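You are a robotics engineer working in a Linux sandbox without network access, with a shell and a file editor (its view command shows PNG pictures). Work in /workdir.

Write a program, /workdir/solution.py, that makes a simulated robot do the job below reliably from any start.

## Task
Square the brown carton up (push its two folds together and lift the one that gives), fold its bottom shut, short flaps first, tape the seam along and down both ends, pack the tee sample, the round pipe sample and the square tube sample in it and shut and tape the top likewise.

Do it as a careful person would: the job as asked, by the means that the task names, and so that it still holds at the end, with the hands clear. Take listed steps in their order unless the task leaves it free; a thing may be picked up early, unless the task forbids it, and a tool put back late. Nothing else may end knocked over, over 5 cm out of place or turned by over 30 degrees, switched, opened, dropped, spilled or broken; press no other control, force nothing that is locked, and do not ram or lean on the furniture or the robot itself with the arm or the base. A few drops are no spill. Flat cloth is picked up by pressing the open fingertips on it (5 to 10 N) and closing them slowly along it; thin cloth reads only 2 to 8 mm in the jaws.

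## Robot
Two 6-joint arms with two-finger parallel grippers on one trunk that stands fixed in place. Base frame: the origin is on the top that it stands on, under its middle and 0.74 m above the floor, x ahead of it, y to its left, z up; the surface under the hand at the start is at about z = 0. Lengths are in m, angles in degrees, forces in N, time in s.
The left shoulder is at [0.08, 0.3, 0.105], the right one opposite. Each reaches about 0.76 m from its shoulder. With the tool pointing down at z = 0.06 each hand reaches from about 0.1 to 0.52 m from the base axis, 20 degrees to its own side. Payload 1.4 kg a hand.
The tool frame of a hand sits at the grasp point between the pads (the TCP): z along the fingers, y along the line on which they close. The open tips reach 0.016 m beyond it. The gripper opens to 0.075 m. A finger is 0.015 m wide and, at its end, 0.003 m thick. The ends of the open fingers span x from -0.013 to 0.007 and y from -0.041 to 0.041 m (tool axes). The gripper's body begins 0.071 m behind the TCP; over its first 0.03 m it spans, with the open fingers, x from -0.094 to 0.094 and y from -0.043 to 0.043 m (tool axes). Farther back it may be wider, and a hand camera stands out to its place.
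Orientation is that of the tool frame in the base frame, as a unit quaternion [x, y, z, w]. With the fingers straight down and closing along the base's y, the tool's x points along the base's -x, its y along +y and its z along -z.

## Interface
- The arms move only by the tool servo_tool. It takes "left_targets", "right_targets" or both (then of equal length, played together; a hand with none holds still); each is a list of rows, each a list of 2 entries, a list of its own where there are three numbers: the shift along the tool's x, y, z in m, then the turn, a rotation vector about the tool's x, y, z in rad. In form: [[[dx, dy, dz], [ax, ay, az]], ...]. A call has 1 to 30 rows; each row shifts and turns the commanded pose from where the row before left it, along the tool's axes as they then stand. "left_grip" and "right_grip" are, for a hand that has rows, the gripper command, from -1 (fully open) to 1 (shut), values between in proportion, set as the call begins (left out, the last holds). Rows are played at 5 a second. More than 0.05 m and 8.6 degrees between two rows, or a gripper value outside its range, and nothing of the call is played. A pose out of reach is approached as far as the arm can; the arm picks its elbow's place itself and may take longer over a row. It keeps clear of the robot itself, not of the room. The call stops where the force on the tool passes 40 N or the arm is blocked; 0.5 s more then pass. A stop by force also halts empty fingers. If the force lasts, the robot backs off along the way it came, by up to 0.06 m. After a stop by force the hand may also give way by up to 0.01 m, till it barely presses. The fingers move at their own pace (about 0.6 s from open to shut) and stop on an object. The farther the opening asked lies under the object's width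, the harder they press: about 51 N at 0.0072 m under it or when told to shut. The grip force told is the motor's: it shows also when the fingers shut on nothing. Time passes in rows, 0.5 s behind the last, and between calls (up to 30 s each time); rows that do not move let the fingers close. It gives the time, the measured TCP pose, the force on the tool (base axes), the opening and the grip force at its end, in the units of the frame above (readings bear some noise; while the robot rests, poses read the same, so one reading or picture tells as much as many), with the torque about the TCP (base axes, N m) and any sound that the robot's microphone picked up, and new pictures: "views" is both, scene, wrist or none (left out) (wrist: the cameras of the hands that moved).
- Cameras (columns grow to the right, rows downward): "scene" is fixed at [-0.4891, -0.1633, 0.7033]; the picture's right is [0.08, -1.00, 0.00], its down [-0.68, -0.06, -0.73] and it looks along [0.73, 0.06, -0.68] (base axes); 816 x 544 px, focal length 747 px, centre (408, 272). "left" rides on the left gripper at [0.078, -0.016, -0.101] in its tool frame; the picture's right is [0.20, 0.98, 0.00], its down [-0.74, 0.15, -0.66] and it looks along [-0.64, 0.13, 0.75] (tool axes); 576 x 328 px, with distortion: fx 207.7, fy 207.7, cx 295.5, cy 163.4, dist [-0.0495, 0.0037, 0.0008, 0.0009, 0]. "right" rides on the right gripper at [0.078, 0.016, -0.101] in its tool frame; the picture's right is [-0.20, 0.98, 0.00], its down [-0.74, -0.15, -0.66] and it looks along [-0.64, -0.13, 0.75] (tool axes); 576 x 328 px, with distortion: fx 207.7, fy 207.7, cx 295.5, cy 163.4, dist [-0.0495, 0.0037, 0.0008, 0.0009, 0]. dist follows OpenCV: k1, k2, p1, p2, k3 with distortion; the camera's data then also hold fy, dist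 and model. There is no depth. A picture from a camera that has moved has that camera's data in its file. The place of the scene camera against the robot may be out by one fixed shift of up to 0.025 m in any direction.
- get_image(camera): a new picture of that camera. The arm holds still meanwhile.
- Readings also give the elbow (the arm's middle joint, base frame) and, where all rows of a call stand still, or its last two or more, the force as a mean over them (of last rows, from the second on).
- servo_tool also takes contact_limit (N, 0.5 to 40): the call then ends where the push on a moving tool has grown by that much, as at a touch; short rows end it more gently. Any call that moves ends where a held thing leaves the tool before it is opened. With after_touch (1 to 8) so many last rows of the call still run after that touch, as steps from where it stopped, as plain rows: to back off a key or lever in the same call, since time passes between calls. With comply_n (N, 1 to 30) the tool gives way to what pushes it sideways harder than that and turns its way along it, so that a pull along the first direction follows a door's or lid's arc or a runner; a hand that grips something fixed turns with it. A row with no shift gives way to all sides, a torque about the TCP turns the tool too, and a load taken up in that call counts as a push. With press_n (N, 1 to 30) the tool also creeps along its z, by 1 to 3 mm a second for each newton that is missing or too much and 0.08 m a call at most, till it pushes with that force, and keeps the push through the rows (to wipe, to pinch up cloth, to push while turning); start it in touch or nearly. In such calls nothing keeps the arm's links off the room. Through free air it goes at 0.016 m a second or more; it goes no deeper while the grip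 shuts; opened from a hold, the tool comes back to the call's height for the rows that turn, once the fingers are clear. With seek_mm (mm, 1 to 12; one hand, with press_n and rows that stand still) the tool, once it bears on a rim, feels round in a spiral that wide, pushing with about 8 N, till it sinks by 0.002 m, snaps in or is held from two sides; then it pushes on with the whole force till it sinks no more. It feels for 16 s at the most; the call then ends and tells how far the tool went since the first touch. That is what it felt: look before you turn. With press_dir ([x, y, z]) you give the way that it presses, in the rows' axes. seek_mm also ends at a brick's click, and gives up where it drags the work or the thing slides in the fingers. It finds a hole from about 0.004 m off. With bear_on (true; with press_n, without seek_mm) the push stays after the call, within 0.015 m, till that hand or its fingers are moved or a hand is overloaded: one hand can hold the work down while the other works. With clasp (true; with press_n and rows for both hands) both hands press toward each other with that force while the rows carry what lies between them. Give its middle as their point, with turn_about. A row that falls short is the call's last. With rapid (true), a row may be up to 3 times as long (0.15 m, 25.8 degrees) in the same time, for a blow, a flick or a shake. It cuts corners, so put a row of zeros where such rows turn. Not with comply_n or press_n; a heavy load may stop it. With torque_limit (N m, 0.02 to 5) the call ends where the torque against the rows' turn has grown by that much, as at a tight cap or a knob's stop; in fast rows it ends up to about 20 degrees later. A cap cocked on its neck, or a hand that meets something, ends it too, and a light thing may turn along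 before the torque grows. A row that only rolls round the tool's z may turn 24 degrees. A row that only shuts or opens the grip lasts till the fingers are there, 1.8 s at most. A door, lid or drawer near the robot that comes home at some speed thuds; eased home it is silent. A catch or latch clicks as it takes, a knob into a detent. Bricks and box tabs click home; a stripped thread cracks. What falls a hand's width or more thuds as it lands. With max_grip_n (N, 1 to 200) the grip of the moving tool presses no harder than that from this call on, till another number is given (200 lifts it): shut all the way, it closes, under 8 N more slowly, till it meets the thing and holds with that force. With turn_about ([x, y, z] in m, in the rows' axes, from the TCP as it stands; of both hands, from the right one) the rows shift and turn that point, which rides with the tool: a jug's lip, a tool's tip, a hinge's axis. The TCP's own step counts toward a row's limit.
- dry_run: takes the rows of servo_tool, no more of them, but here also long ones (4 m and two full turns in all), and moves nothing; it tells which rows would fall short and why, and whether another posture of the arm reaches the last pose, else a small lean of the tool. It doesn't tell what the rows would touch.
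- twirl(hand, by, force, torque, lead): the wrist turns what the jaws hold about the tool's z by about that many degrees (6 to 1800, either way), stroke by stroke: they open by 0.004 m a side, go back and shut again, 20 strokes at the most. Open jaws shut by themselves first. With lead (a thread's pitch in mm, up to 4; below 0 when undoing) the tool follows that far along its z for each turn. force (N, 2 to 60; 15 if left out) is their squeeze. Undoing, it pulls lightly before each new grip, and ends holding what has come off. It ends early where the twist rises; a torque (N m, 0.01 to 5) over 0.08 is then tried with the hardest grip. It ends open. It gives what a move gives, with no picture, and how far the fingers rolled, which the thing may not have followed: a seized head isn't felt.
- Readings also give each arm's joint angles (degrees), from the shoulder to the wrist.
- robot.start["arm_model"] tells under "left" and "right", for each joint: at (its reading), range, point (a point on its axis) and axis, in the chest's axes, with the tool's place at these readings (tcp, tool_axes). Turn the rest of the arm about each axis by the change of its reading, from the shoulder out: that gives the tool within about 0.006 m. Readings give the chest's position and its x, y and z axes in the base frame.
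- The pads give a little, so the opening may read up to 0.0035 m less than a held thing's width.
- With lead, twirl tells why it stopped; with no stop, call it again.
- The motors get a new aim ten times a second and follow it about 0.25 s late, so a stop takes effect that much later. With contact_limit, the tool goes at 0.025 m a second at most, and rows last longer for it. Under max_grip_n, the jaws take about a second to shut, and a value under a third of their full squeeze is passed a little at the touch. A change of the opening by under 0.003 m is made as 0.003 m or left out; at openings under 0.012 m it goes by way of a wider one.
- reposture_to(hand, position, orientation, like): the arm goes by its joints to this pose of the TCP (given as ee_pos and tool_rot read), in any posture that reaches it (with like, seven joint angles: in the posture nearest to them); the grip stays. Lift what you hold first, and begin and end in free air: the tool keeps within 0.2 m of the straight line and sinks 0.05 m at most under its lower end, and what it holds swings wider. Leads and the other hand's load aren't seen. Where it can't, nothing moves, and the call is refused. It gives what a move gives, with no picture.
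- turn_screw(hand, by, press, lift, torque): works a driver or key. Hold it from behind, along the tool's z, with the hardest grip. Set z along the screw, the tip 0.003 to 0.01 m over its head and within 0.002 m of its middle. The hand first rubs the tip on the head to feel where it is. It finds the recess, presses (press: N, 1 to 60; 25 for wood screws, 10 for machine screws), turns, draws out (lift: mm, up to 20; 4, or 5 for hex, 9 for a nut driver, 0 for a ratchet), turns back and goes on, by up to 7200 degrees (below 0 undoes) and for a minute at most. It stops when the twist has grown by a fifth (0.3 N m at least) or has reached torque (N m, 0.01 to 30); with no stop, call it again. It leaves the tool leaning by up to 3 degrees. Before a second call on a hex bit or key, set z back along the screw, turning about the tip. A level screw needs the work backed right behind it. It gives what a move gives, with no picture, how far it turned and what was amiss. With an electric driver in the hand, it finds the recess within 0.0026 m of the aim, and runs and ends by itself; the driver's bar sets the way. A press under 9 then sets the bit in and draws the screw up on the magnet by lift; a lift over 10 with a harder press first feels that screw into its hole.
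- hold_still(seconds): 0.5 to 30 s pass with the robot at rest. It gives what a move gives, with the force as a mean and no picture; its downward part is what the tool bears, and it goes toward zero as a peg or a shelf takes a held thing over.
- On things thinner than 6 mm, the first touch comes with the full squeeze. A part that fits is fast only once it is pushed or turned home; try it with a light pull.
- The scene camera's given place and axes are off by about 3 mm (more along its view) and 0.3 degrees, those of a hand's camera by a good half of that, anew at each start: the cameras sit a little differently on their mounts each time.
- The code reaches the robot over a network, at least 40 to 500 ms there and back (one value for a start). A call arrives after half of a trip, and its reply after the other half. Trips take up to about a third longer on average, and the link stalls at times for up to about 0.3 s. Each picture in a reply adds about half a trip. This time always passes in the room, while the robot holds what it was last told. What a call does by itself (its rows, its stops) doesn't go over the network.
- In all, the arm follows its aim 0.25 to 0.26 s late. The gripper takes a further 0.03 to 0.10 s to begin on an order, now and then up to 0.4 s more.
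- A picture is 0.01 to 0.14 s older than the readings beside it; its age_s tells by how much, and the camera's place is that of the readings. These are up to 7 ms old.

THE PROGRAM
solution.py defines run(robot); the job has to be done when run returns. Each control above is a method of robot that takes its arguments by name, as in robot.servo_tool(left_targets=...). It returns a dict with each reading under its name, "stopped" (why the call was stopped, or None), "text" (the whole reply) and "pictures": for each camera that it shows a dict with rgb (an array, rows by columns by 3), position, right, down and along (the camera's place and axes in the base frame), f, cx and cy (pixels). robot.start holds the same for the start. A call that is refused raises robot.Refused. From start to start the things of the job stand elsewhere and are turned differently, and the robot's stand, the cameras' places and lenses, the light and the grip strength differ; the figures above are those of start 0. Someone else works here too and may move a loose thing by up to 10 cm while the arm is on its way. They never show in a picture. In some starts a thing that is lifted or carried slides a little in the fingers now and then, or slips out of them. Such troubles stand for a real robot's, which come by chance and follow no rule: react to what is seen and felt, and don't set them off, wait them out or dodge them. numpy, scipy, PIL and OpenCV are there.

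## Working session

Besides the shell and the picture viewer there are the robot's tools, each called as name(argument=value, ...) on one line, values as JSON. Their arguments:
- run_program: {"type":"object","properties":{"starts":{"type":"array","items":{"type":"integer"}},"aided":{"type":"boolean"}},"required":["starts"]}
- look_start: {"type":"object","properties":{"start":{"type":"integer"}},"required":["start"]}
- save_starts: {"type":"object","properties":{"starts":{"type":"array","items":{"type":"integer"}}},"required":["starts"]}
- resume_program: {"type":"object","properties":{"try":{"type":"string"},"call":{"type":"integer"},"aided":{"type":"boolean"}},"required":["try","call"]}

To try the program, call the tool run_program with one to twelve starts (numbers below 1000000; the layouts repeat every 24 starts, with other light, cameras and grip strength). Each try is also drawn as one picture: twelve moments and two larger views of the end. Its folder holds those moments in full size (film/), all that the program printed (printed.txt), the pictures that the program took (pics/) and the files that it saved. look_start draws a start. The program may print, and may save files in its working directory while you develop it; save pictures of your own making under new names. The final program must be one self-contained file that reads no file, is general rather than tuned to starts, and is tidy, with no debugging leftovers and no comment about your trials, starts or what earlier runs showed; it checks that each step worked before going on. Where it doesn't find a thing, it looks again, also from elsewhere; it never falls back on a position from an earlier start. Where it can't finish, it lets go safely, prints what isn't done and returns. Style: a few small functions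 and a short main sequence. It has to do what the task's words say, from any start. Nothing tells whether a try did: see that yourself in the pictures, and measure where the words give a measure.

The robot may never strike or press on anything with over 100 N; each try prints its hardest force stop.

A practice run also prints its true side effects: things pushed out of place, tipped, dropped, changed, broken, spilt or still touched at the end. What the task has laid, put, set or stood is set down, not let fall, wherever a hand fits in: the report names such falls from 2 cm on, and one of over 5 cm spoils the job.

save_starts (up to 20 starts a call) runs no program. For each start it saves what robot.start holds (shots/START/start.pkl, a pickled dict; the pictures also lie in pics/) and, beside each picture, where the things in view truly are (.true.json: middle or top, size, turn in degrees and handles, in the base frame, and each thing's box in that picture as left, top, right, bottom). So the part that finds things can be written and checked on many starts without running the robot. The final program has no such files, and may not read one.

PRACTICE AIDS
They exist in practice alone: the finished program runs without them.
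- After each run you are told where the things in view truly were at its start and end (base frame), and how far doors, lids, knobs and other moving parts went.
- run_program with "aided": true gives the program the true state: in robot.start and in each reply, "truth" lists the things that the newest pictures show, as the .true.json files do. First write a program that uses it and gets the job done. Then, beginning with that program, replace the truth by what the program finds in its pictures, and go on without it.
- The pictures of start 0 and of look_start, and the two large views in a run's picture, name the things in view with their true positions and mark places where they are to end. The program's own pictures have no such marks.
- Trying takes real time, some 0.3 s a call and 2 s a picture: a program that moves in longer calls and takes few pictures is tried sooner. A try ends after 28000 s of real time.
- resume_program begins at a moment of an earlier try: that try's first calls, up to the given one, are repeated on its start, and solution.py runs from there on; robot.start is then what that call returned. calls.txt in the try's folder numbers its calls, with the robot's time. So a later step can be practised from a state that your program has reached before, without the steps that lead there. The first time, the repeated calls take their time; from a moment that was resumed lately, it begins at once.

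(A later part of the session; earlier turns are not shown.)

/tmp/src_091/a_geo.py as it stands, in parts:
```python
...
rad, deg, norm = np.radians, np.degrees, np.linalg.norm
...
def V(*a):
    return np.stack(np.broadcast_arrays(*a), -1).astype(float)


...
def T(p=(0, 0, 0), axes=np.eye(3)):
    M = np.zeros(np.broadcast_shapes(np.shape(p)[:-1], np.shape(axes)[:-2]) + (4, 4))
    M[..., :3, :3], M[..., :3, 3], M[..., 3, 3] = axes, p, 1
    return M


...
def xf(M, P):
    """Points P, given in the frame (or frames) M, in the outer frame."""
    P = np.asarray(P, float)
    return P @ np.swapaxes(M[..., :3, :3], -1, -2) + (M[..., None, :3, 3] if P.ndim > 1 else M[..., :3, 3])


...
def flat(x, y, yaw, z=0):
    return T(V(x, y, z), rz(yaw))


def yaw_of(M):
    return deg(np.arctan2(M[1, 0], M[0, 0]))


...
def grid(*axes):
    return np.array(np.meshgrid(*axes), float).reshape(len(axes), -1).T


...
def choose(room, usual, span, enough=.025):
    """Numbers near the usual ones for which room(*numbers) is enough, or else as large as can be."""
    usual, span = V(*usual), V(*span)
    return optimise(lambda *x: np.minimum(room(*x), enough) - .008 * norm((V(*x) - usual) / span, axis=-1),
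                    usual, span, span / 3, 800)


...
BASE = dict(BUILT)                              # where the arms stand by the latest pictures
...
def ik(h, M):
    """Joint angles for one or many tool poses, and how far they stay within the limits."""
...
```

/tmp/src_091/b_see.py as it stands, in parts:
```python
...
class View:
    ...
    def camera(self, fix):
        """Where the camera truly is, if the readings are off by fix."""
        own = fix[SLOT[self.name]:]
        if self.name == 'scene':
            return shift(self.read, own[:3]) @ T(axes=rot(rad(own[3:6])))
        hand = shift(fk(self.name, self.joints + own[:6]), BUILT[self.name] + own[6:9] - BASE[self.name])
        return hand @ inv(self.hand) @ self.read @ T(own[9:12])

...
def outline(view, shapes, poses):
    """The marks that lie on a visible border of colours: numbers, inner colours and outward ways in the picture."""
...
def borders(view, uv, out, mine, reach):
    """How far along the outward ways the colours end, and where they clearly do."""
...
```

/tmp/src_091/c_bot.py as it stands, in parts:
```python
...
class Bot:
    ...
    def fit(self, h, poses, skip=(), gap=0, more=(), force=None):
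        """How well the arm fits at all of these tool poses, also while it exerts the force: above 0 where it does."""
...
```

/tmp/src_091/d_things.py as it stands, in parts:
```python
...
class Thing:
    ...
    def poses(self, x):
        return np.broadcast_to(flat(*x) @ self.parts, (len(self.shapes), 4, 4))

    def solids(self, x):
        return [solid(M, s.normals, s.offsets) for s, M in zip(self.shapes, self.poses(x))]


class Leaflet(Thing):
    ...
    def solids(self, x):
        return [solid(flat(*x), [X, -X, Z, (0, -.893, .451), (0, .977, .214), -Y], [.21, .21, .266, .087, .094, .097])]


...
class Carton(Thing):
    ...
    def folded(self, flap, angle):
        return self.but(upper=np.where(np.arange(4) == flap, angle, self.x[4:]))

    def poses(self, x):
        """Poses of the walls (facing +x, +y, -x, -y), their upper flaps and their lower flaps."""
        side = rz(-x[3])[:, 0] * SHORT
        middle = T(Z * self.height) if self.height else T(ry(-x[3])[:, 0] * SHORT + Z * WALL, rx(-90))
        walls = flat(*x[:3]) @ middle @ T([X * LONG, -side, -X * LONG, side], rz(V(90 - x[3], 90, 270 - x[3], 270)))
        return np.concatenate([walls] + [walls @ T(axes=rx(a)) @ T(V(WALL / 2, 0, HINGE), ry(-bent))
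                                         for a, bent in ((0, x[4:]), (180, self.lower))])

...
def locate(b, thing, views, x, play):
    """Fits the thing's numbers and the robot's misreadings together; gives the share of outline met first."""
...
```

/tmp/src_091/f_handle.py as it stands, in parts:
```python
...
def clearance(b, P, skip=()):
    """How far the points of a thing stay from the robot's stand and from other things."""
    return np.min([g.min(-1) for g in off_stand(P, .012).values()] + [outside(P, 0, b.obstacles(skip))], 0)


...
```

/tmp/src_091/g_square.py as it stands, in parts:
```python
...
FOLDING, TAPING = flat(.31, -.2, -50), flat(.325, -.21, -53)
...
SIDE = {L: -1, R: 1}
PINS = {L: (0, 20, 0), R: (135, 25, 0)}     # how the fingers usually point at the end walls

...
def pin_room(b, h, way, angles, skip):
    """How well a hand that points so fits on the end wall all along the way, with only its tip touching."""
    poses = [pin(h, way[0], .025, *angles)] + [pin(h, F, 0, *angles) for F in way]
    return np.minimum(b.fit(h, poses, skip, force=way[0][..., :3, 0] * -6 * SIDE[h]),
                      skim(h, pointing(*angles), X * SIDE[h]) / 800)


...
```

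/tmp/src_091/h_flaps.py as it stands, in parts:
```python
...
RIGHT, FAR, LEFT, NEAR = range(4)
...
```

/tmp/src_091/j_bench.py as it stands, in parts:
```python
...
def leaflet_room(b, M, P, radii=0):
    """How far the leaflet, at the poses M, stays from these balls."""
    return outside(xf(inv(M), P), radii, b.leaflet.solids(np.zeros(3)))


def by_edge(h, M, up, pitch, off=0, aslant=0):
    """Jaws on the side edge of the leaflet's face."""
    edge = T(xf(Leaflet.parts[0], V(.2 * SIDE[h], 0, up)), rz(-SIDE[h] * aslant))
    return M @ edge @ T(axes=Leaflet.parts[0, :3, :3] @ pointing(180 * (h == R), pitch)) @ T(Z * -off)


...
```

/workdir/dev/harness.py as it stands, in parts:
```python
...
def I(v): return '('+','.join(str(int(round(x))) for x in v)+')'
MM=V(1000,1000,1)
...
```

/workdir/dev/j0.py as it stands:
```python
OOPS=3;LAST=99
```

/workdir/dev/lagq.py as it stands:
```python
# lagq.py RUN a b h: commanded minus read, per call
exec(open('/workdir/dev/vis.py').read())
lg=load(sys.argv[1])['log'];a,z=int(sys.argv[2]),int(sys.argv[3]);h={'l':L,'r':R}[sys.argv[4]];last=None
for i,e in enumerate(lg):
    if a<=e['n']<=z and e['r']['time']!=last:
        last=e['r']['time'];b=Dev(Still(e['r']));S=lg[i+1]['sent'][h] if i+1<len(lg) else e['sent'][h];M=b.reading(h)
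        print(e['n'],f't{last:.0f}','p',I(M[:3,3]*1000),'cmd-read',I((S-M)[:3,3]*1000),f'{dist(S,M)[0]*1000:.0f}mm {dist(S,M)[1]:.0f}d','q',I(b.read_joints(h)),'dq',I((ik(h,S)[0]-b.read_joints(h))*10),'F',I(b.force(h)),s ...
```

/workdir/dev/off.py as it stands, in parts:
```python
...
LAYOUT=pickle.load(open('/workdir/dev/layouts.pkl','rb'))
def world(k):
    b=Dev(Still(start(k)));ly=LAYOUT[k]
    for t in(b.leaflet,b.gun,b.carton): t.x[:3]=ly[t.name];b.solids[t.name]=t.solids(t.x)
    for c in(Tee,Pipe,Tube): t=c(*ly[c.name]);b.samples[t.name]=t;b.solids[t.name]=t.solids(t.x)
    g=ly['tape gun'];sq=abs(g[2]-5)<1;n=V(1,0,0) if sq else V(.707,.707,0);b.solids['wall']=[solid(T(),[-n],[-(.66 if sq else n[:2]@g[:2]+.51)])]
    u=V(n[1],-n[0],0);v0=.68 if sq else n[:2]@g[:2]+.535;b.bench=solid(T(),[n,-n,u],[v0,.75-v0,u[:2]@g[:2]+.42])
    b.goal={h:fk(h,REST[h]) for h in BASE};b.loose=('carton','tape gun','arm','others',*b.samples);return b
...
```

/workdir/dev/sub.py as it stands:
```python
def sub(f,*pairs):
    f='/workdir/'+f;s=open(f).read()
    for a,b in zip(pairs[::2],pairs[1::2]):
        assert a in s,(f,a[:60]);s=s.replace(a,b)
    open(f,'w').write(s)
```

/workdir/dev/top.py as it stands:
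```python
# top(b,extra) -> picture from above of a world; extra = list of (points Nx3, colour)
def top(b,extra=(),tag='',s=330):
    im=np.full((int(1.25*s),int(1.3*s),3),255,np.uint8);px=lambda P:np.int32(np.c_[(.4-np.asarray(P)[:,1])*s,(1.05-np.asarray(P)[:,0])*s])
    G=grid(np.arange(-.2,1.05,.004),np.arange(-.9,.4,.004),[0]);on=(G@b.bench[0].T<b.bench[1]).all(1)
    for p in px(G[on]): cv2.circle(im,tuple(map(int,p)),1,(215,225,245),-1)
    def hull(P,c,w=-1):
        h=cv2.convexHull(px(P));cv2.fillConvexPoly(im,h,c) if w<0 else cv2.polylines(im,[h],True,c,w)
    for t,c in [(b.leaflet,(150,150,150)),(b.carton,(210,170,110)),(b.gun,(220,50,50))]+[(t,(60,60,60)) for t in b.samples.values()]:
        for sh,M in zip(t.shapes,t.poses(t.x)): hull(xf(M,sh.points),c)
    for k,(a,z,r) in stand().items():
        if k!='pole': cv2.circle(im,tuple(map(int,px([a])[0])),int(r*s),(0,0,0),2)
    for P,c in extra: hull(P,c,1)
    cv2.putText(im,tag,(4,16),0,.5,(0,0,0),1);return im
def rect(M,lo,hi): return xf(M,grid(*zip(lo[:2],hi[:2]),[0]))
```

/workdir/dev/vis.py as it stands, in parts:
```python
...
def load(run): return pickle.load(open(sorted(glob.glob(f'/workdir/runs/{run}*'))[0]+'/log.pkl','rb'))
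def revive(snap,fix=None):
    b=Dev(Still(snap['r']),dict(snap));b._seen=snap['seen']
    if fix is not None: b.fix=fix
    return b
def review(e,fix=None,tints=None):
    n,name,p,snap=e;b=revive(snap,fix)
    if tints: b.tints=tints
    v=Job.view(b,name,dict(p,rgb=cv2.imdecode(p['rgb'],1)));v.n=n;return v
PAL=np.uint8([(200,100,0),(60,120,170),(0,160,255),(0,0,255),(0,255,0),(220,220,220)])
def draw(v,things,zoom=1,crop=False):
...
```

```bash
cd /workdir && awk '/== s9/{f=1} f' runs/091_start19/printed.txt | grep -v "^#way\|^#stop\|held" | sed -n '8,42p' | cut -c1-200 | sed 's/ g0//g; s/W87.. B[^ ]* //'; echo ...; awk '/== s11/{f=1} f' runs/091_start19/printed.txt | grep -v " pin " | cut -c1-130 | sed 's/ g0//g; s/W87.. B[^ ]* //' | uniq | head -40
```

```text
#1231 find carton 3v 0.85 (330,-214,-57,87,70,1,94,2)  err (-2,-5)(-1,-1)
#1252 find carton 3v 0.87 (330,-214,-56,87,96,0,94,1) err (-2,-5)(0,0)
#1259 find carton 3v 0.86 (329,-213,-56,87,96,-1,94,2)  err (-3,-4)(0,0)
#1288 find carton 3v 0.62 (329,-212,-57,88,96,3,94,1) g2 err (-3,-4)(0,1)
#1293 find carton 3v 0.67 (330,-212,-56,88,75,5,75,2)  err (-2,-3)(1,0)
#1313 NOT FOUND carton 3v
#1316 NOT FOUND carton 5v
#1316 NOT FOUND carton 2v
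#1320 NOT FOUND carton 7v
#1320 NOT FOUND carton 2v
#1323 find carton 9v 0.56 (339,-186,-52,88,75,6,94,-1) err (-2,-4)(0,0)
#pins {'left': ('(0,20,0)', 0.024), 'right': ('(132,25,-175)', 0.02)}
#1328 find carton 3v 0.68 (338,-188,-51,88,75,5,75,-2)  err (-3,-5)(1,1)
#1334 pin |l p(258,-85,73) e(1,1,-4) a(1,0,-1) F(-8,15,-1) |r p(409,-292,74) e(2,1,0) a(0,0,0) F(10,-12,-3) T92/95/53/-2 C(342,-183,52)(-52,0,90)
#1335 pin |l p(251,-93,72) e(-2,3,-6) a(1,0,-1) F(-6,16,-1) |r p(399,-302,74) e(0,3,-1) a(0,1,0) F(11,-7,-4) T92/95/53/-2 C(338,-189,52)(-56,0,90)
#1336 pin |l p(250,-102,72) e(2,4,-5) a(1,0,0) F(-6,16,-1) |r p(391,-316,74) e(1,2,-1) a(0,0,1) F(10,-8,-4) T92/95/53/-2 C(335,-199,52)(-58,0,90)
#1341 find carton 3v 0.69 (332,-205,-58,88,75,5,75,-2)  err (-3,-6)(0,1)
#1346 find carton 3v 0.63 (334,-203,-59,87,75,5,75,-1)  err (-2,-4)(0,0)
#1368 NOT FOUND carton 3v
#1371 NOT FOUND carton 5v
#1371 NOT FOUND carton 2v
#1374 find carton 7v 0.57 (345,-181,-53,87,75,6,94,-1) err (-2,-4)(0,0)
#pins {'left': ('(0,20,0)', 0.024), 'right': ('(136,30,-167)', 0.02)}
#1379 find carton 3v 0.67 (343,-183,-52,88,75,6,94,-2)  err (-4,-5)(1,1)
#1385 pin |l p(264,-79,76) e(0,2,-1) a(0,0,0) F(-7,12,-1) |r p(411,-288,75) e(0,1,-1) a(-1,0,0) F(9,-11,-2) T92/95/53/-1 C(347,-178,52)(-53,0,90)
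#1386 pin |l p(255,-91,76) e(-1,2,-1) a(0,0,0) F(-5,16,-1) |r p(400,-301,75) e(0,2,-1) a(-1,0,1) F(10,-6,-3) T92/95/53/-1 C(343,-186,52)(-57,0,90)
#1387 pin |l p(250,-100,71) e(2,6,-6) a(1,0,1) F(-5,16,-1) |r p(390,-315,75) e(0,2,-1) a(-1,0,1) F(9,-6,-1) T92/95/53/-1 C(338,-196,52)(-60,0,90)
#1392 find carton 3v 0.69 (335,-202,-60,88,75,6,94,-2)  err (-3,-6)(0,0)
#1397 find carton 3v 0.52 (337,-199,-60,88,75,6,94,-1)  err (-1,-3)(1,0)
#1417 NOT FOUND carton 3v
#1420 NOT FOUND carton 5v
#1420 find carton 2v 0.61 (357,-209,-58,87,96,6,94,-1) err (0,-5)(0,0)
#pins {'left': ('(0,20,0)', 0.024), 'right': ('(137,32,-166)', 0.02)}
#1425 find carton 3v 0.71 (355,-208,-58,87,96,6,94,-1)  err (-2,-4)(0,0)
#1431 pin |l p(290,-96,76) e(3,3,-1) a(1,0,0) F(-8,13,-1) |r p(410,-322,77) e(-1,-1,0) a(-1,0,0) F(7,-13,-2) T92/95/53/-1 C(358,-205,52)(-58,0,90)
...
== s11 @1751 t2834 W87.4 T92/95/90/90 C(333,-201,52)(-57,0,90)
#1754 find tape gun 3v 0.84 (391,-486,49)  err (-4,-6)(1)
#pins {'left': ('(14,19,-14)', 0.02), 'right': ('(135,35,37)', 0.012)}
#1759 find carton 3v 0.80 (331,-206,-57,87,94,89,94,90)  err (-2,-4)(0,0)
#1772 find carton 3v 0.71 (403,-301,-84,87,94,88,94,90)  err (-2,-5)(0,0)
#leaflet left 0 (371,-26,-24,185,16) 0.017
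#1777 NOT FOUND leaflet 3v
#1780 NOT FOUND leaflet 3v
#1783 find leaflet 5v 0.36 (446,2,-50)  err (0,-2)(0)
#leaflet left 0 (371,-26,-24,185,16) 0.017
#1792 edge |l p(309,146,168) e(1,-1,3) a(-1,1,1) F(-4,2,-1) g3 T92/95/90/90 C(404,-296,52)(-84,0,90)
#1796 slid |l p(187,44,168) e(4,1,2) a(-2,0,2) F(5,3,-4) g3 T92/95/90/90 C(404,-296,52)(-84,0,90)
#1803 find leaflet 3v 0.31 (387,-30,-20)  err (-1,-3)(0)
#1806 find tape gun 3v 0.80 (394,-505,50)  err (-3,-7)(0)
#leaflet left 0 (371,-26,-24,219,17) 0.017
#1811 find leaflet 3v 0.31 (387,-30,-20)  err (-1,-3)(0)
#1822 edge |l p(201,43,194) e(1,2,-1) a(0,0,0) F(-3,-3,4) W87.4 T92/95/90/90 C(404,-296,52)(-84,0,90)
#1828 find leaflet 3v 0.33 (413,-41,-20)  err (-2,-3)(0)
#1831 find tape gun 3v 0.80 (394,-505,50)  err (-3,-7)(0)
#leaflet left 0 (361,-26,-24,207,12) 0.014
#1836 find leaflet 3v 0.34 (413,-41,-20)  err (-2,-3)(0)
#1848 edge |l p(227,29,185) e(2,4,0) a(-1,0,2) F(1,1,-1) g3 W87.4 T92/95/90/90 C(404,-296,52)(-84,0,90)
#1856 slid |l p(181,56,187) e(4,4,3) a(-1,-1,2) F(6,3,-4) g3 W87.4 T92/95/90/90 C(404,-296,52)(-84,0,90)
#1863 find leaflet 3v 0.30 (368,-16,-19)  err (-1,-3)(0)
TROUBLE #1867 not everything is back in its place []
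ENOUGH
== end @1867 t2984 W87.4 T92/95/90/90 C(404,-296,52)(-84,0,90)

                                                                                                                                  
```

```bash
cd /workdir && grep -n "^def choose" -A12 src/a_geo.py; grep -n "^def optimise" -A22 src/a_geo.py; grep -n "^LO\|^HI" -A1 src/a_geo.py; python3 dev/vw.py 091_start19 "range(1286,1294)"
```

```text
157:def choose(room, usual, span, enough=.025):
158-    """Numbers near the usual ones for which room(*numbers) is enough, or else as large as can be."""
159-    usual, span = V(*usual), V(*span)
160-    return optimise(lambda *x: np.minimum(room(*x), enough) - .008 * norm((V(*x) - usual) / span, axis=-1),
161-                    usual, span, span / 3, 800)
162-
163-
164-# ---------------------------------------------------------------- the arms
165-
166-L, R = 'left', 'right'
167-OTHER = {L: R, R: L}
168-BUILT = {L: V(.06, .3, .105), R: V(.06, -.3, .105)}
169-BASE = dict(BUILT)                              # where the arms stand by the latest pictures
146:def optimise(score, middle, span, step, count):
147-    """The numbers within the span around the middle for which score(*numbers) is highest."""
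148-    rng = np.random.default_rng(0)
149-    tries = middle + np.vstack([0 * span, rng.uniform(-1, 1, (count, len(span))) * span])
150-    for size in (.8, .55, .35, .2, .1, 0):
151-        best = tries[np.argsort(-score(*tries.T))[:30]]
152-        tries = np.vstack([best, np.repeat(best, 12, 0) + rng.normal(size=(12 * len(best), len(span))) * step * size])
153-        tries = np.clip(tries, middle - span, middle + span)
154-    return tries[0]
155-
156-
157-def choose(room, usual, span, enough=.025):
158-    """Numbers near the usual ones for which room(*numbers) is enough, or else as large as can be."""
159-    usual, span = V(*usual), V(*span)
160-    return optimise(lambda *x: np.minimum(room(*x), enough) - .008 * norm((V(*x) - usual) / span, axis=-1),
161-                    usual, span, span / 3, 800)
162-
163-
164-# ---------------------------------------------------------------- the arms
165-
166-L, R = 'left', 'right'
167-OTHER = {L: R, R: L}
168-BUILT = {L: V(.06, .3, .105), R: V(.06, -.3, .105)}
170:LO = {L: V(-173, -88, 2, -88, -88, -118), R: V(-148, -88, 2, -88, -88, -118)}
171:HI = {L: V(148, 118, 175, 88, 88, 118), R: V(173, 118, 175, 88, 88, 118)}
172-UPPER, FORE, BEND, LINK = .264, np.hypot(.245, .06), deg(np.arctan2(.06, .245)), .074
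```

View /workdir/viz/a.png

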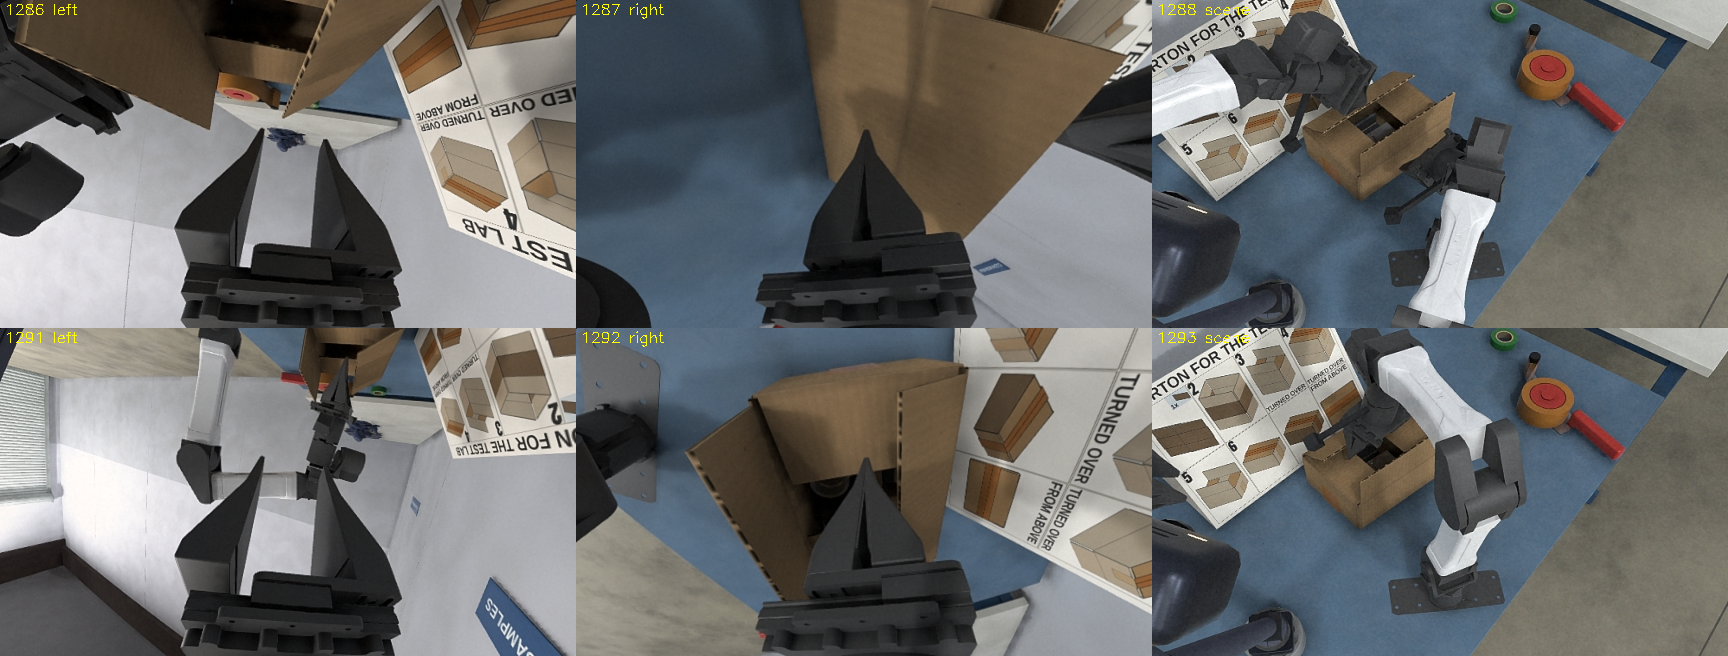

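```bash
cd /workdir && cat > /tmp/q.py <<'E'
exec(open('/workdir/dev/vis.py').read())
lg=load('091_start19');es=[e for e in lg['views'] if 1286<=e[0]<=1288]
b=revive(es[-1][3]);vs=[review(e) for e in es];c=b.carton;ims=[]
for a in (46.8,25,3):
    g=c.folded(FAR,a);sh,x,fix,_=locate(b,g,vs,g.x,.02);g.x=x
    per=[]
    for v in vs:
        v.pose=v.camera(fix);keep,mine,uv,out=outline(v,g.shapes,g.poses(x));off,ok=borders(v,uv,out,mine,4);per.append((int((ok&(abs(off)<2)).sum()),len(keep)))
    print(a,round(sh,3),I(x*V(1000,1000,1,1,1,1,1,1)),per)
    if a!=25: ims.append(np.hstack([cv2.resize(draw(v,[g]),(576,328)) if v.name!='scene' else draw(v,[g],2,(576,328)) for v in vs]))
ims.append(np.hstack([PAL[np.minimum(v.colour,5)] if v.name!='scene' else cv2.resize(PAL[np.minimum(v.colour,5)][100:264,290:578],(576,328)) for v in vs]))
cv2.imwrite('/workdir/viz/a.png',np.vstack(ims))
E
python3 /tmp/q.py
```

```text
46.8 0.581 (327,-215,-58,85,96,48,94,2) [(42, 66), (19, 37), (34, 51)]
25 0.61 (329,-212,-57,88,96,24,94,0) [(31, 62), (31, 37), (35, 50)]
3 0.617 (329,-212,-56,88,96,3,94,0) [(28, 57), (31, 39), (37, 49)]
```

View /workdir/viz/a.png

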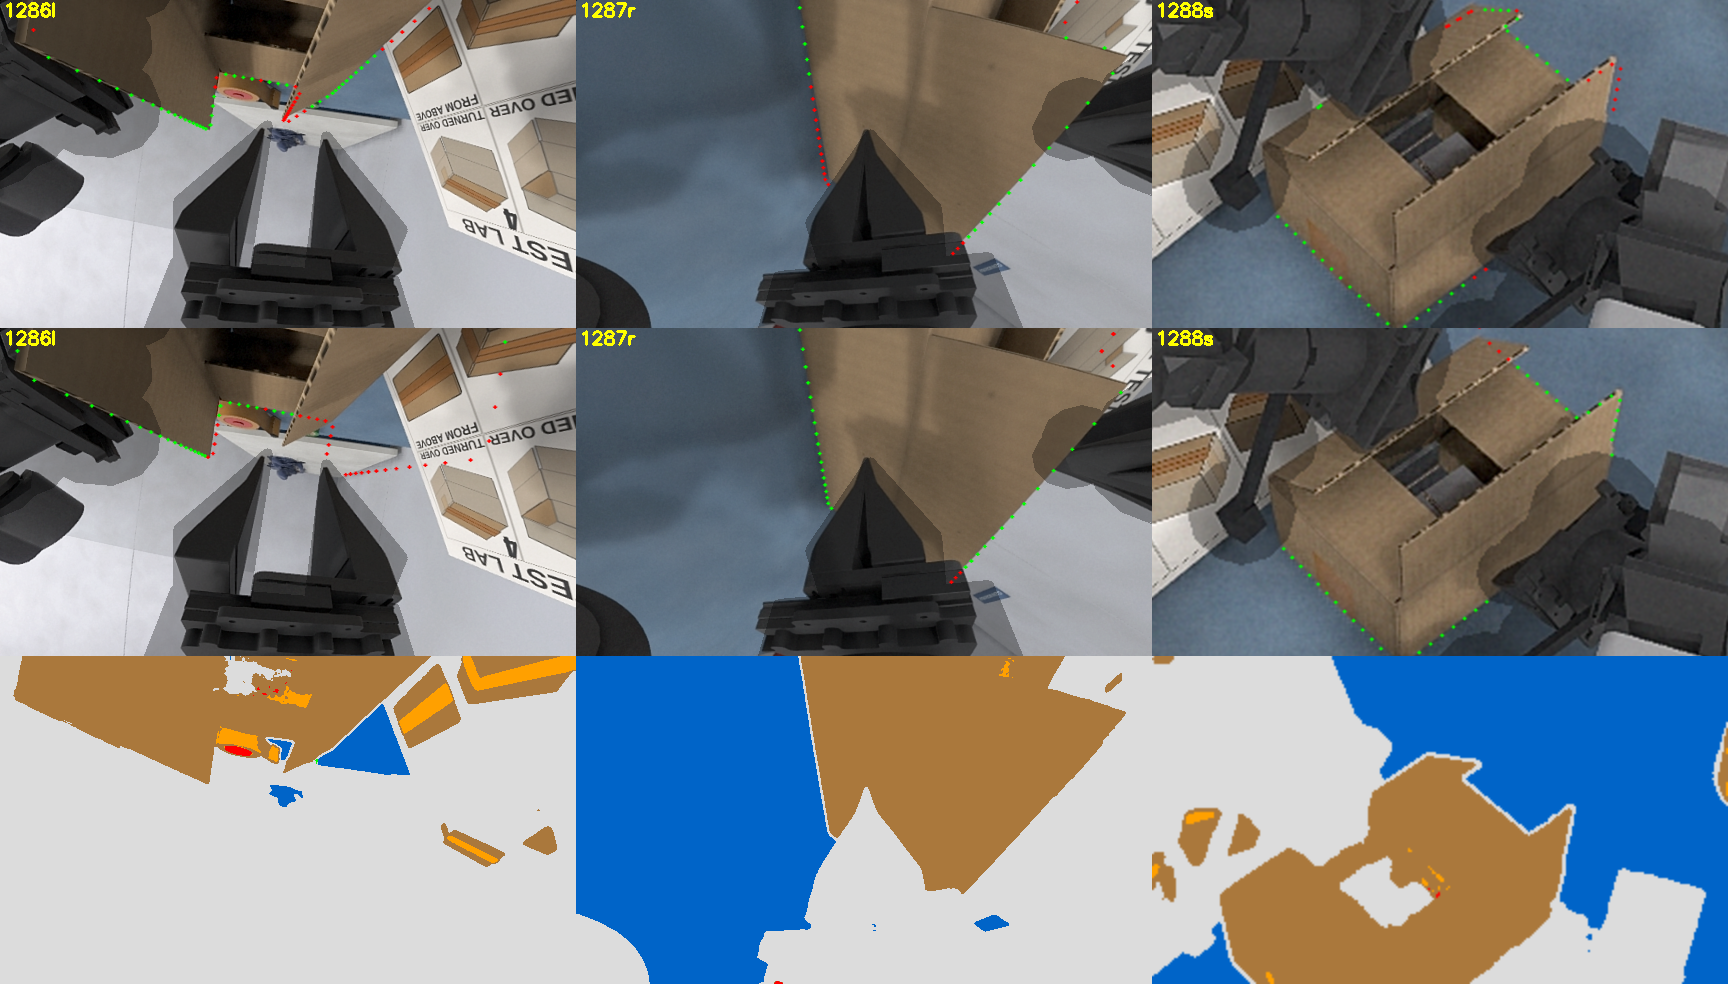

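```bash
cd /workdir && cat dev/off.py | cut -c1-200; cat > /tmp/q.py <<'E'
exec(open('/workdir/dev/off.py').read())
for k in range(24):
    if k not in LAYOUT: continue
    b=world(k);home=b.leaflet.x.copy();o=''
    for enough in (.02,.006):
        best=[]
        for h in BASE:
            def room(x,y,yaw,up,pitch):
                M=flat(x,y,yaw);hand=[by_edge(h,M,up,pitch,off) for off in (0,.04)]
                folded=ik(h,np.stack(hand))[0][...,2].max(0)
                return np.min([b.fit(h,hand,list(b.solids)+['arm'],.03)*5+.01,(170-folded)/300],0)
            x=choose(room,(*home,.13,15),(.02,.02,23,.1,13),enough);best.append((min(room(*x),.015)-.03*norm(x[:2]-home[:2]),h,x,room(*x)))
        _,h,x,r=max(best);o+=f'  {h[0]}{I((x-V(*home,0,0))*V(1000,1000,1,1000,1))} {r:.3f}'
    print(k,I(home*MM),o)
E
python3 /tmp/q.py
```

```text
exec(open('/workdir/dev/vis.py').read())
LAYOUT=pickle.load(open('/workdir/dev/layouts.pkl','rb'))
def world(k):
    b=Dev(Still(start(k)));ly=LAYOUT[k]
    for t in(b.leaflet,b.gun,b.carton): t.x[:3]=ly[t.name];b.solids[t.name]=t.solids(t.x)
    for c in(Tee,Pipe,Tube): t=c(*ly[c.name]);b.samples[t.name]=t;b.solids[t.name]=t.solids(t.x)
    g=ly['tape gun'];sq=abs(g[2]-5)<1;n=V(1,0,0) if sq else V(.707,.707,0);b.solids['wall']=[solid(T(),[-n],[-(.66 if sq else n[:2]@g[:2]+.51)])]
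    u=V(n[1],-n[0],0);v0=.68 if sq else n[:2]@g[:2]+.535;b.bench=solid(T(),[n,-n,u],[v0,.75-v0,u[:2]@g[:2]+.42])
    b.goal={h:fk(h,REST[h]) for h in BASE};b.loose=('carton','tape gun','arm','others',*b.samples);return b
def why(b,h,M,skip=(),gap=0):
    q,m=ik(h,M);P,r,s,e=b.balls(h,q,gap);r=r.copy();d={k:v.min() for k,v in off_stand(P,r).items() if k!=h}
    d['own']=np.minimum(off_stand(P,r)[h],to_segment(P,s,e)-.039-r)[:-11].min()-.005;r[:2]-=.03;d['table']=(P[:,2]-r).min()+.008
    d.update({k:outside(P,r,v) for k,v in b.solids.items() if k not in skip});k=min(d,key=d.get)
    return f'{I(q)} m{m:.0f} {k} {d[k]*1000:.0f}'
exec(open('/workdir/dev/top.py').read())
0 (404,40,-44)   l(2,1,-11,159,16) 0.024  l(2,-4,7,140,20) 0.009
1 (499,-42,-54)   l(0,0,0,130,15) 0.056  l(0,0,0,130,15) 0.056
2 (356,50,-33)   l(2,0,5,142,17) 0.022  l(-1,-3,4,135,17) 0.016
3 (404,44,-45)   l(1,-1,-11,155,15) 0.023  l(1,2,-10,156,16) 0.009
4 (403,41,-44)   l(1,1,-12,154,15) 0.023  l(2,2,-12,152,16) 0.008
5 (406,42,-45)   l(2,2,-10,156,17) 0.021  l(2,0,-10,154,16) 0.008
6 (396,66,-40)   l(0,-3,15,153,17) 0.022  l(1,-1,14,132,16) 0.006
7 (404,41,-44)   l(2,0,-12,150,16) 0.022  l(1,-1,-10,163,16) 0.006
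8 (404,41,-44)   l(2,0,-12,150,16) 0.022  l(1,-1,-10,163,16) 0.006
9 (422,34,-35)   l(0,1,0,154,17) 0.020  l(0,0,0,139,15) 0.006
10 (473,-237,-94)   l(0,0,0,130,15) 0.140  l(0,0,0,130,15) 0.140
11 (479,-259,-97)   l(0,0,0,130,15) 0.133  l(0,0,0,130,15) 0.133
12 (466,17,-43)   l(0,1,0,136,15) 0.020  l(0,0,0,130,15) 0.014
13 (392,36,-32)   l(1,0,3,152,17) 0.020  l(1,-1,2,139,15) 0.007
14 (440,-40,-61)   l(0,0,0,130,15) 0.051  l(0,0,0,130,15) 0.051
15 (512,-60,-39)   l(0,0,0,130,15) 0.033  l(0,0,0,130,15) 0.033
16 (406,-22,-41)   l(-1,-1,0,150,17) 0.020  l(0,0,0,136,16) 0.008
17 (475,77,-49)   l(0,0,0,130,15) 0.047  l(0,0,0,130,15) 0.047
18 (404,43,-45)   l(2,-1,-11,155,15) 0.021  l(3,0,-11,150,16) 0.006
19 (356,-46,-47)   l(-1,0,-1,156,16) 0.020  l(0,-1,-1,139,15) 0.006
20 (358,43,-30)   l(-1,0,1,146,16) 0.021  l(0,0,0,130,15) 0.007
22 (480,-94,-106)   r(1,1,-11,106,15) 0.020  r(0,2,-11,119,15) 0.006
23 (330,8,-58)   l(5,-6,-7,162,25) 0.021  l(9,-5,-11,124,22) 0.007
```

```bash
cd /workdir && cat dev/top.py | head -20; grep -n "^OPENING\|^TIPPING\|^FOLDING\|^TAPING" src/g_square.py; cat > /tmp/q.py <<'E'
exec(open('/workdir/dev/off.py').read())
for k in (19,23,16,14,10,11,22,2,20,13,0):
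    b=world(k);home=b.leaflet.x.copy();b.solids={n:s for n,s in b.solids.items() if n in('wall','tape gun')};o=''
    def parts(x,y,yaw):
        C=flat(x,y,yaw);P=xf(C,grid(np.linspace(-.114,.114,7),np.linspace(-.08,.08,5),[0]))
        pins=[pin_room(b,h,[C@T(Z*.07)],usual,('carton','arm','leaflet')) for h,usual in PINS.items()]
        return [leaflet_room(b,flat(*home),P)+.015,clearance(b,P,('carton','leaflet'))]+pins
    u=V(*TAPING[:2,3],yaw_of(TAPING))
    x=choose(lambda *x:np.min(parts(*x),0),u,(.15,.15,35),.015)
    print(k,I(home*MM),I(x*MM),I(V(*parts(*x))*1000))
E
python3 /tmp/q.py
```

```text
# top(b,extra) -> picture from above of a world; extra = list of (points Nx3, colour)
def top(b,extra=(),tag='',s=330):
    im=np.full((int(1.25*s),int(1.3*s),3),255,np.uint8);px=lambda P:np.int32(np.c_[(.4-np.asarray(P)[:,1])*s,(1.05-np.asarray(P)[:,0])*s])
    G=grid(np.arange(-.2,1.05,.004),np.arange(-.9,.4,.004),[0]);on=(G@b.bench[0].T<b.bench[1]).all(1)
    for p in px(G[on]): cv2.circle(im,tuple(map(int,p)),1,(215,225,245),-1)
    def hull(P,c,w=-1):
        h=cv2.convexHull(px(P));cv2.fillConvexPoly(im,h,c) if w<0 else cv2.polylines(im,[h],True,c,w)
    for t,c in [(b.leaflet,(150,150,150)),(b.carton,(210,170,110)),(b.gun,(220,50,50))]+[(t,(60,60,60)) for t in b.samples.values()]:
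        for sh,M in zip(t.shapes,t.poses(t.x)): hull(xf(M,sh.points),c)
    for k,(a,z,r) in stand().items():
        if k!='pole': cv2.circle(im,tuple(map(int,px([a])[0])),int(r*s),(0,0,0),2)
    for P,c in extra: hull(P,c,1)
    cv2.putText(im,tag,(4,16),0,.5,(0,0,0),1);return im
def rect(M,lo,hi): return xf(M,grid(*zip(lo[:2],hi[:2]),[0]))
6:OPENING, TIPPING = flat(.255, -.18, -56), flat(.312, -.255, -97)
7:FOLDING, TAPING = flat(.31, -.2, -50), flat(.325, -.21, -53)
19 (356,-46,-47) (192,-111,-51) (-4,32,1,-4)
23 (330,8,-58) (237,-142,-59) (-4,77,24,-4)
16 (406,-22,-41) (307,-198,-66) (-3,111,24,-4)
14 (440,-40,-61) (340,-190,-59) (-3,90,24,-4)
10 (473,-237,-94) (271,-163,-61) (-3,95,24,-4)
11 (479,-259,-97) (280,-163,-60) (-4,102,24,-4)
22 (480,-94,-106) (243,-142,-58) (-4,81,24,-4)
2 (356,50,-33) (331,-185,-58) (8,51,24,-4)
20 (358,43,-30) (325,-189,-60) (10,2,24,-4)
13 (392,36,-32) (309,-181,-60) (22,66,24,-4)
0 (404,40,-44) (324,-185,-59) (28,7,24,-4)
```

```bash
cd /workdir && python3 - <<'E'
exec(open('dev/sub.py').read())
sub('src/g_square.py',"R: (135, 25, 0)}     # how the fingers","R: (135, 30, -170)}  # how the fingers")
E
./mk.sh dev/j0.py; cat dev/lib.py | head -5; python3 /tmp/q.py
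```

```text
import sys,json,os,glob,pickle,time
for f in sorted(glob.glob('/workdir/src/[a-y]_*.py')): exec(open(f).read())
np.set_printoptions(precision=4,suppress=True,linewidth=200)
def I(v): return '('+','.join(str(int(round(x))) for x in v)+')'
def start(s): return pickle.load(open(f'/workdir/shots/{s}/start.pkl','rb'))
19 (356,-46,-47) (246,-237,-66) (15,40,24,15)
23 (330,8,-58) (241,-193,-60) (16,54,23,16)
16 (406,-22,-41) (306,-205,-56) (15,101,24,15)
14 (440,-40,-61) (301,-199,-57) (29,100,24,16)
10 (473,-237,-94) (247,-124,-52) (15,82,24,15)
11 (479,-259,-97) (259,-122,-52) (16,90,24,16)
22 (480,-94,-106) (225,-126,-52) (16,64,16,16)
2 (356,50,-33) (281,-224,-62) (63,62,24,16)
20 (358,43,-30) (256,-221,-64) (68,33,24,15)
13 (392,36,-32) (283,-172,-66) (22,88,24,15)
0 (404,40,-44) (253,-224,-63) (100,34,24,15)
```

```bash
cd /workdir && python3 dev/lagq.py 091_start19 1429 1433 l | cut -c1-150; python3 dev/hist.py 091_start19 1429 1433 lr | cut -c1-200| sed 's/W87.. B[^ ]* //'; grep -n "#1[78][0-9] \|#18[0-2] " runs/091_start19/printed.txt | sed -n '1,14p' | grep -v "#1[78][0-9][0-9]" | cut -c1-220; sed -n '1,/^def lean_over/p' src/g_square.py
```

```text
1429 t2359 p (269,-95,105) cmd-read (1,4,3) 6mm 1d q (-66,3,141,-39,-11,-4) dq (1,-8,13,-17,-7,5) F (2,-5,1) 
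1430 t2360 p (276,-107,105) cmd-read (2,-3,-1) 4mm 1d q (-66,6,138,-39,-11,-4) dq (1,8,-11,5,2,6) F (-3,8,0) 
1431 t2361 p (278,-108,106) cmd-read (9,-17,35) 40mm 7d q (-65,6,137,-39,-11,-4) dq (2,5,-23,-57,0,1) F (-8,13,-1) 
1432 t2364 p (256,-113,101) cmd-read (0,0,0) 0mm 0d q (-70,6,138,-38,-17,-7) dq (0,0,0,0,0,0) F (0,-1,-3) stopped in row 4 (left hand): 
1433 t2364 p (255,-113,101) cmd-read (0,0,0) 1mm 0d q (-70,6,138,-38,-17,-7) dq (0,0,0,-1,-1,2) F (0,0,-1) 
1429  |l t(-129,1,15) e(-1,3,-2) F(5,-1,1) g0 |r t(134,-6,18) e(1,0,0) F(2,1,-3) g0 T92/95/53/-1 C(357,-205,52)(-58,0,90)
1430  |l t(-116,-1,15) e(-2,2,-3) F(-8,1,0) g0 |r t(119,-7,18) e(2,-2,0) F(9,0,-2) g0 T92/95/53/-1 C(358,-205,52)(-58,0,90)
1431  |l t(-114,1,16) e(-1,4,-1) F(-16,1,-1) g0 |r t(117,-7,17) e(0,-1,0) F(14,-1,-2) g0 T92/95/53/-1 C(358,-205,52)(-58,0,90)
1432  |l t(-115,-20,11) e(0,1,-6) F(1,-1,-3) g0 |r t(118,-7,17) e(3,0,-1) F(4,2,0) g0 T92/95/53/-1 C(352,-201,52)(-60,0,90)
1433  |l t(-115,-21,10) e(0,0,0) F(0,0,-1) g0 |r t(119,-7,17) e(3,1,-1) F(1,0,0) g0 T92/95/53/-1 C(352,-201,52)(-60,0,90)
39:   >>#180 ['stopped in row 2 (right hand): the arm was blocked; the commanded pose is now the measured one']
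40:TROUBLE #182 stopped in row 2 (right hand): the arm was blocked; the commanded pose is now the measured one ['square_up:1518', 'push_folds:1463', 'play:2448']
41:#189 find carton 3v 0.90 (244,-159,-57,2,1,1,-1,0) g0 err (-5,-4)(0,0)


# ---------------------------------------------------------------- squaring the carton up and turning it over

# Where both arms can work on the carton: to open it, to tip it up, to fold its flaps and to tape it.
OPENING, TIPPING = flat(.255, -.18, -56), flat(.312, -.255, -97)
FOLDING, TAPING = flat(.31, -.2, -50), flat(.325, -.21, -53)


def fold(angle):
    """The fold that rises, in the frame of the lying carton."""
    return V(LONG, 0, WALL) + ry(-angle)[..., 0] * 2 * SHORT


def upright_tip(C, p, tilt, out=28, at=END):
    """Shut fingers with their flat toward -x, the hand leaning toward +x by tilt and toward -y by out."""
    return C @ T(p, ry(tilt) @ rx(out) @ pointing(0, 90, -90)) @ T(-at)


def anchor(C, z=0):
    return tip(C, (-.122, 0, z), -24, 56, -90)


PAW = V(.002, .0375, .016)      # the end of one of the open fingers


def astride(C, angle, up=0, off=0):
    """Open fingers astride the rising fold, one on the roof and one behind the wall."""
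    behind = max(0, WALL / np.sin(rad(angle)) - .014 / np.tan(rad(angle))) + off
    return upright_tip(C, fold(angle) + V(behind - .0728, 0, WALL + .001 + up), 14, 18, PAW)


def finger(C, x, y, head, pitch, z=.012):
    return tip(C, V(x, y, z), head, pitch, -90)


def drag(b, goal):
    """Slides the flat carton to the goal under a fingertip of each hand."""
    def room(h, *x):
        return b.fit(h, [finger(C, *x, z) for C in (b.carton.pose, goal) for z in (.01, .05)], ('carton', 'arm'))

    def plan():
        for h, usual in ((L, (-.06, .02, 0, 75)), (R, (.1, .03, 0, 98))):
            spots[h] = choose(lambda *x: room(h, *x), usual, (.04, .06, 40, 23), .02)
        return {h: finger(b.carton.pose, *spots[h], .05) for h in BASE}

    spots = {}
    approach(b, b.carton, plan, {L: 0, R: 0})
    C = b.carton.pose
    for h in BASE:
        b.goal[h] = b.touch(h, finger(C, *spots[h]))
        b.press(h, -4 * Z)
    paths = {h: [M @ inv(C) @ b.goal[h] for M in line(C, goal, .012, 3)] for h in BASE}
    b.push = {h: [(unit((paths[h][-1] - b.goal[h])[:3, 3]) * 2 - 4 * Z, END)] for h in BASE}
    b.follow(paths, .006, 3)
    b.relax(L, R)
    b.moves({h: shift(b.pose(h), Z * .04) for h in BASE})
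    b.carton = see(b, b.carton.but(goal))


def push_folds(b, height):
    """Pushes the two folds of the flat carton together and lifts the right one, which gives."""
    approach(b, b.carton, lambda: {L: anchor(b.carton.pose, .04),
                                   R: upright_tip(b.carton.pose, (.293, 0, .03), 28)}, {L: 0, R: 0})
    C = b.carton.pose
    u = C[:3, 0]
    b.move(L, anchor(C, .02))
    b.settle(L)
    b.goal[L] = b.touch(L, anchor(C, .004))
    for force in (7, 14):
        b.press(L, -force * Z)
    z = xf(b.touch(R, upright_tip(C, (.293, 0, 0), 28)), END)[2] + height
    b.move(R, upright_tip(C, (.293, 0, z + .006), 28))
    b.move(R, upright_tip(C, (.28, 0, z), 28))
    b.settle(R)
    C = C @ T(X * -.004)                                 # it slides up to the left finger
    b.move(R, upright_tip(C, (.25, 0, z), 28), .005)
    for angle, force in ((2, 5), (2, 10), (2, 16), (2, 22), (2, 28), (5, 28), (8, 28), (11, 26), (15, 24), (20, 20),
                         (28, 16), (38, 12), (50, 9), (62, 7), (76, 5), (90, 4)):
        b.push = {L: [(u * force * .8 - Z * max(14, force * .7), END)],
                  R: [(C[:3, :3] @ unit(V(-LONG, 0, WALL) - fold(angle)) * force, END)]}
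        p = fold(angle) - fold(2) + V(.25 + .01 * min(1, (angle - 2) / 30), 0, z)
        b.play({R: line(b.goal[R], upright_tip(C, p, np.clip(32 - .6 * angle, -3, 28)), .006), L: [b.goal[L]] * 2})
        if angle == 2 and xf(inv(C) @ b.pose(R), END)[0] < .238:       # it has passed over the fold
            break
    b.hold(20 if angle > 2 else 1)
    b.relax(R)
    if angle > 2:
        b.play({R: [upright_tip(C, fold(a) + V(.0003 * (90 - a), 0, 0), -3) for a in range(86, 14, -4)]})
    b.nudge(R, u * .02 + Z * .03)
    b.relax(L)
    b.nudge(L, Z * .03 - u * .01)
    b.carton = see(b, *[b.carton.but(angle=a) for a in (40, 25, 55, 2)])


def lean_over(b):
```

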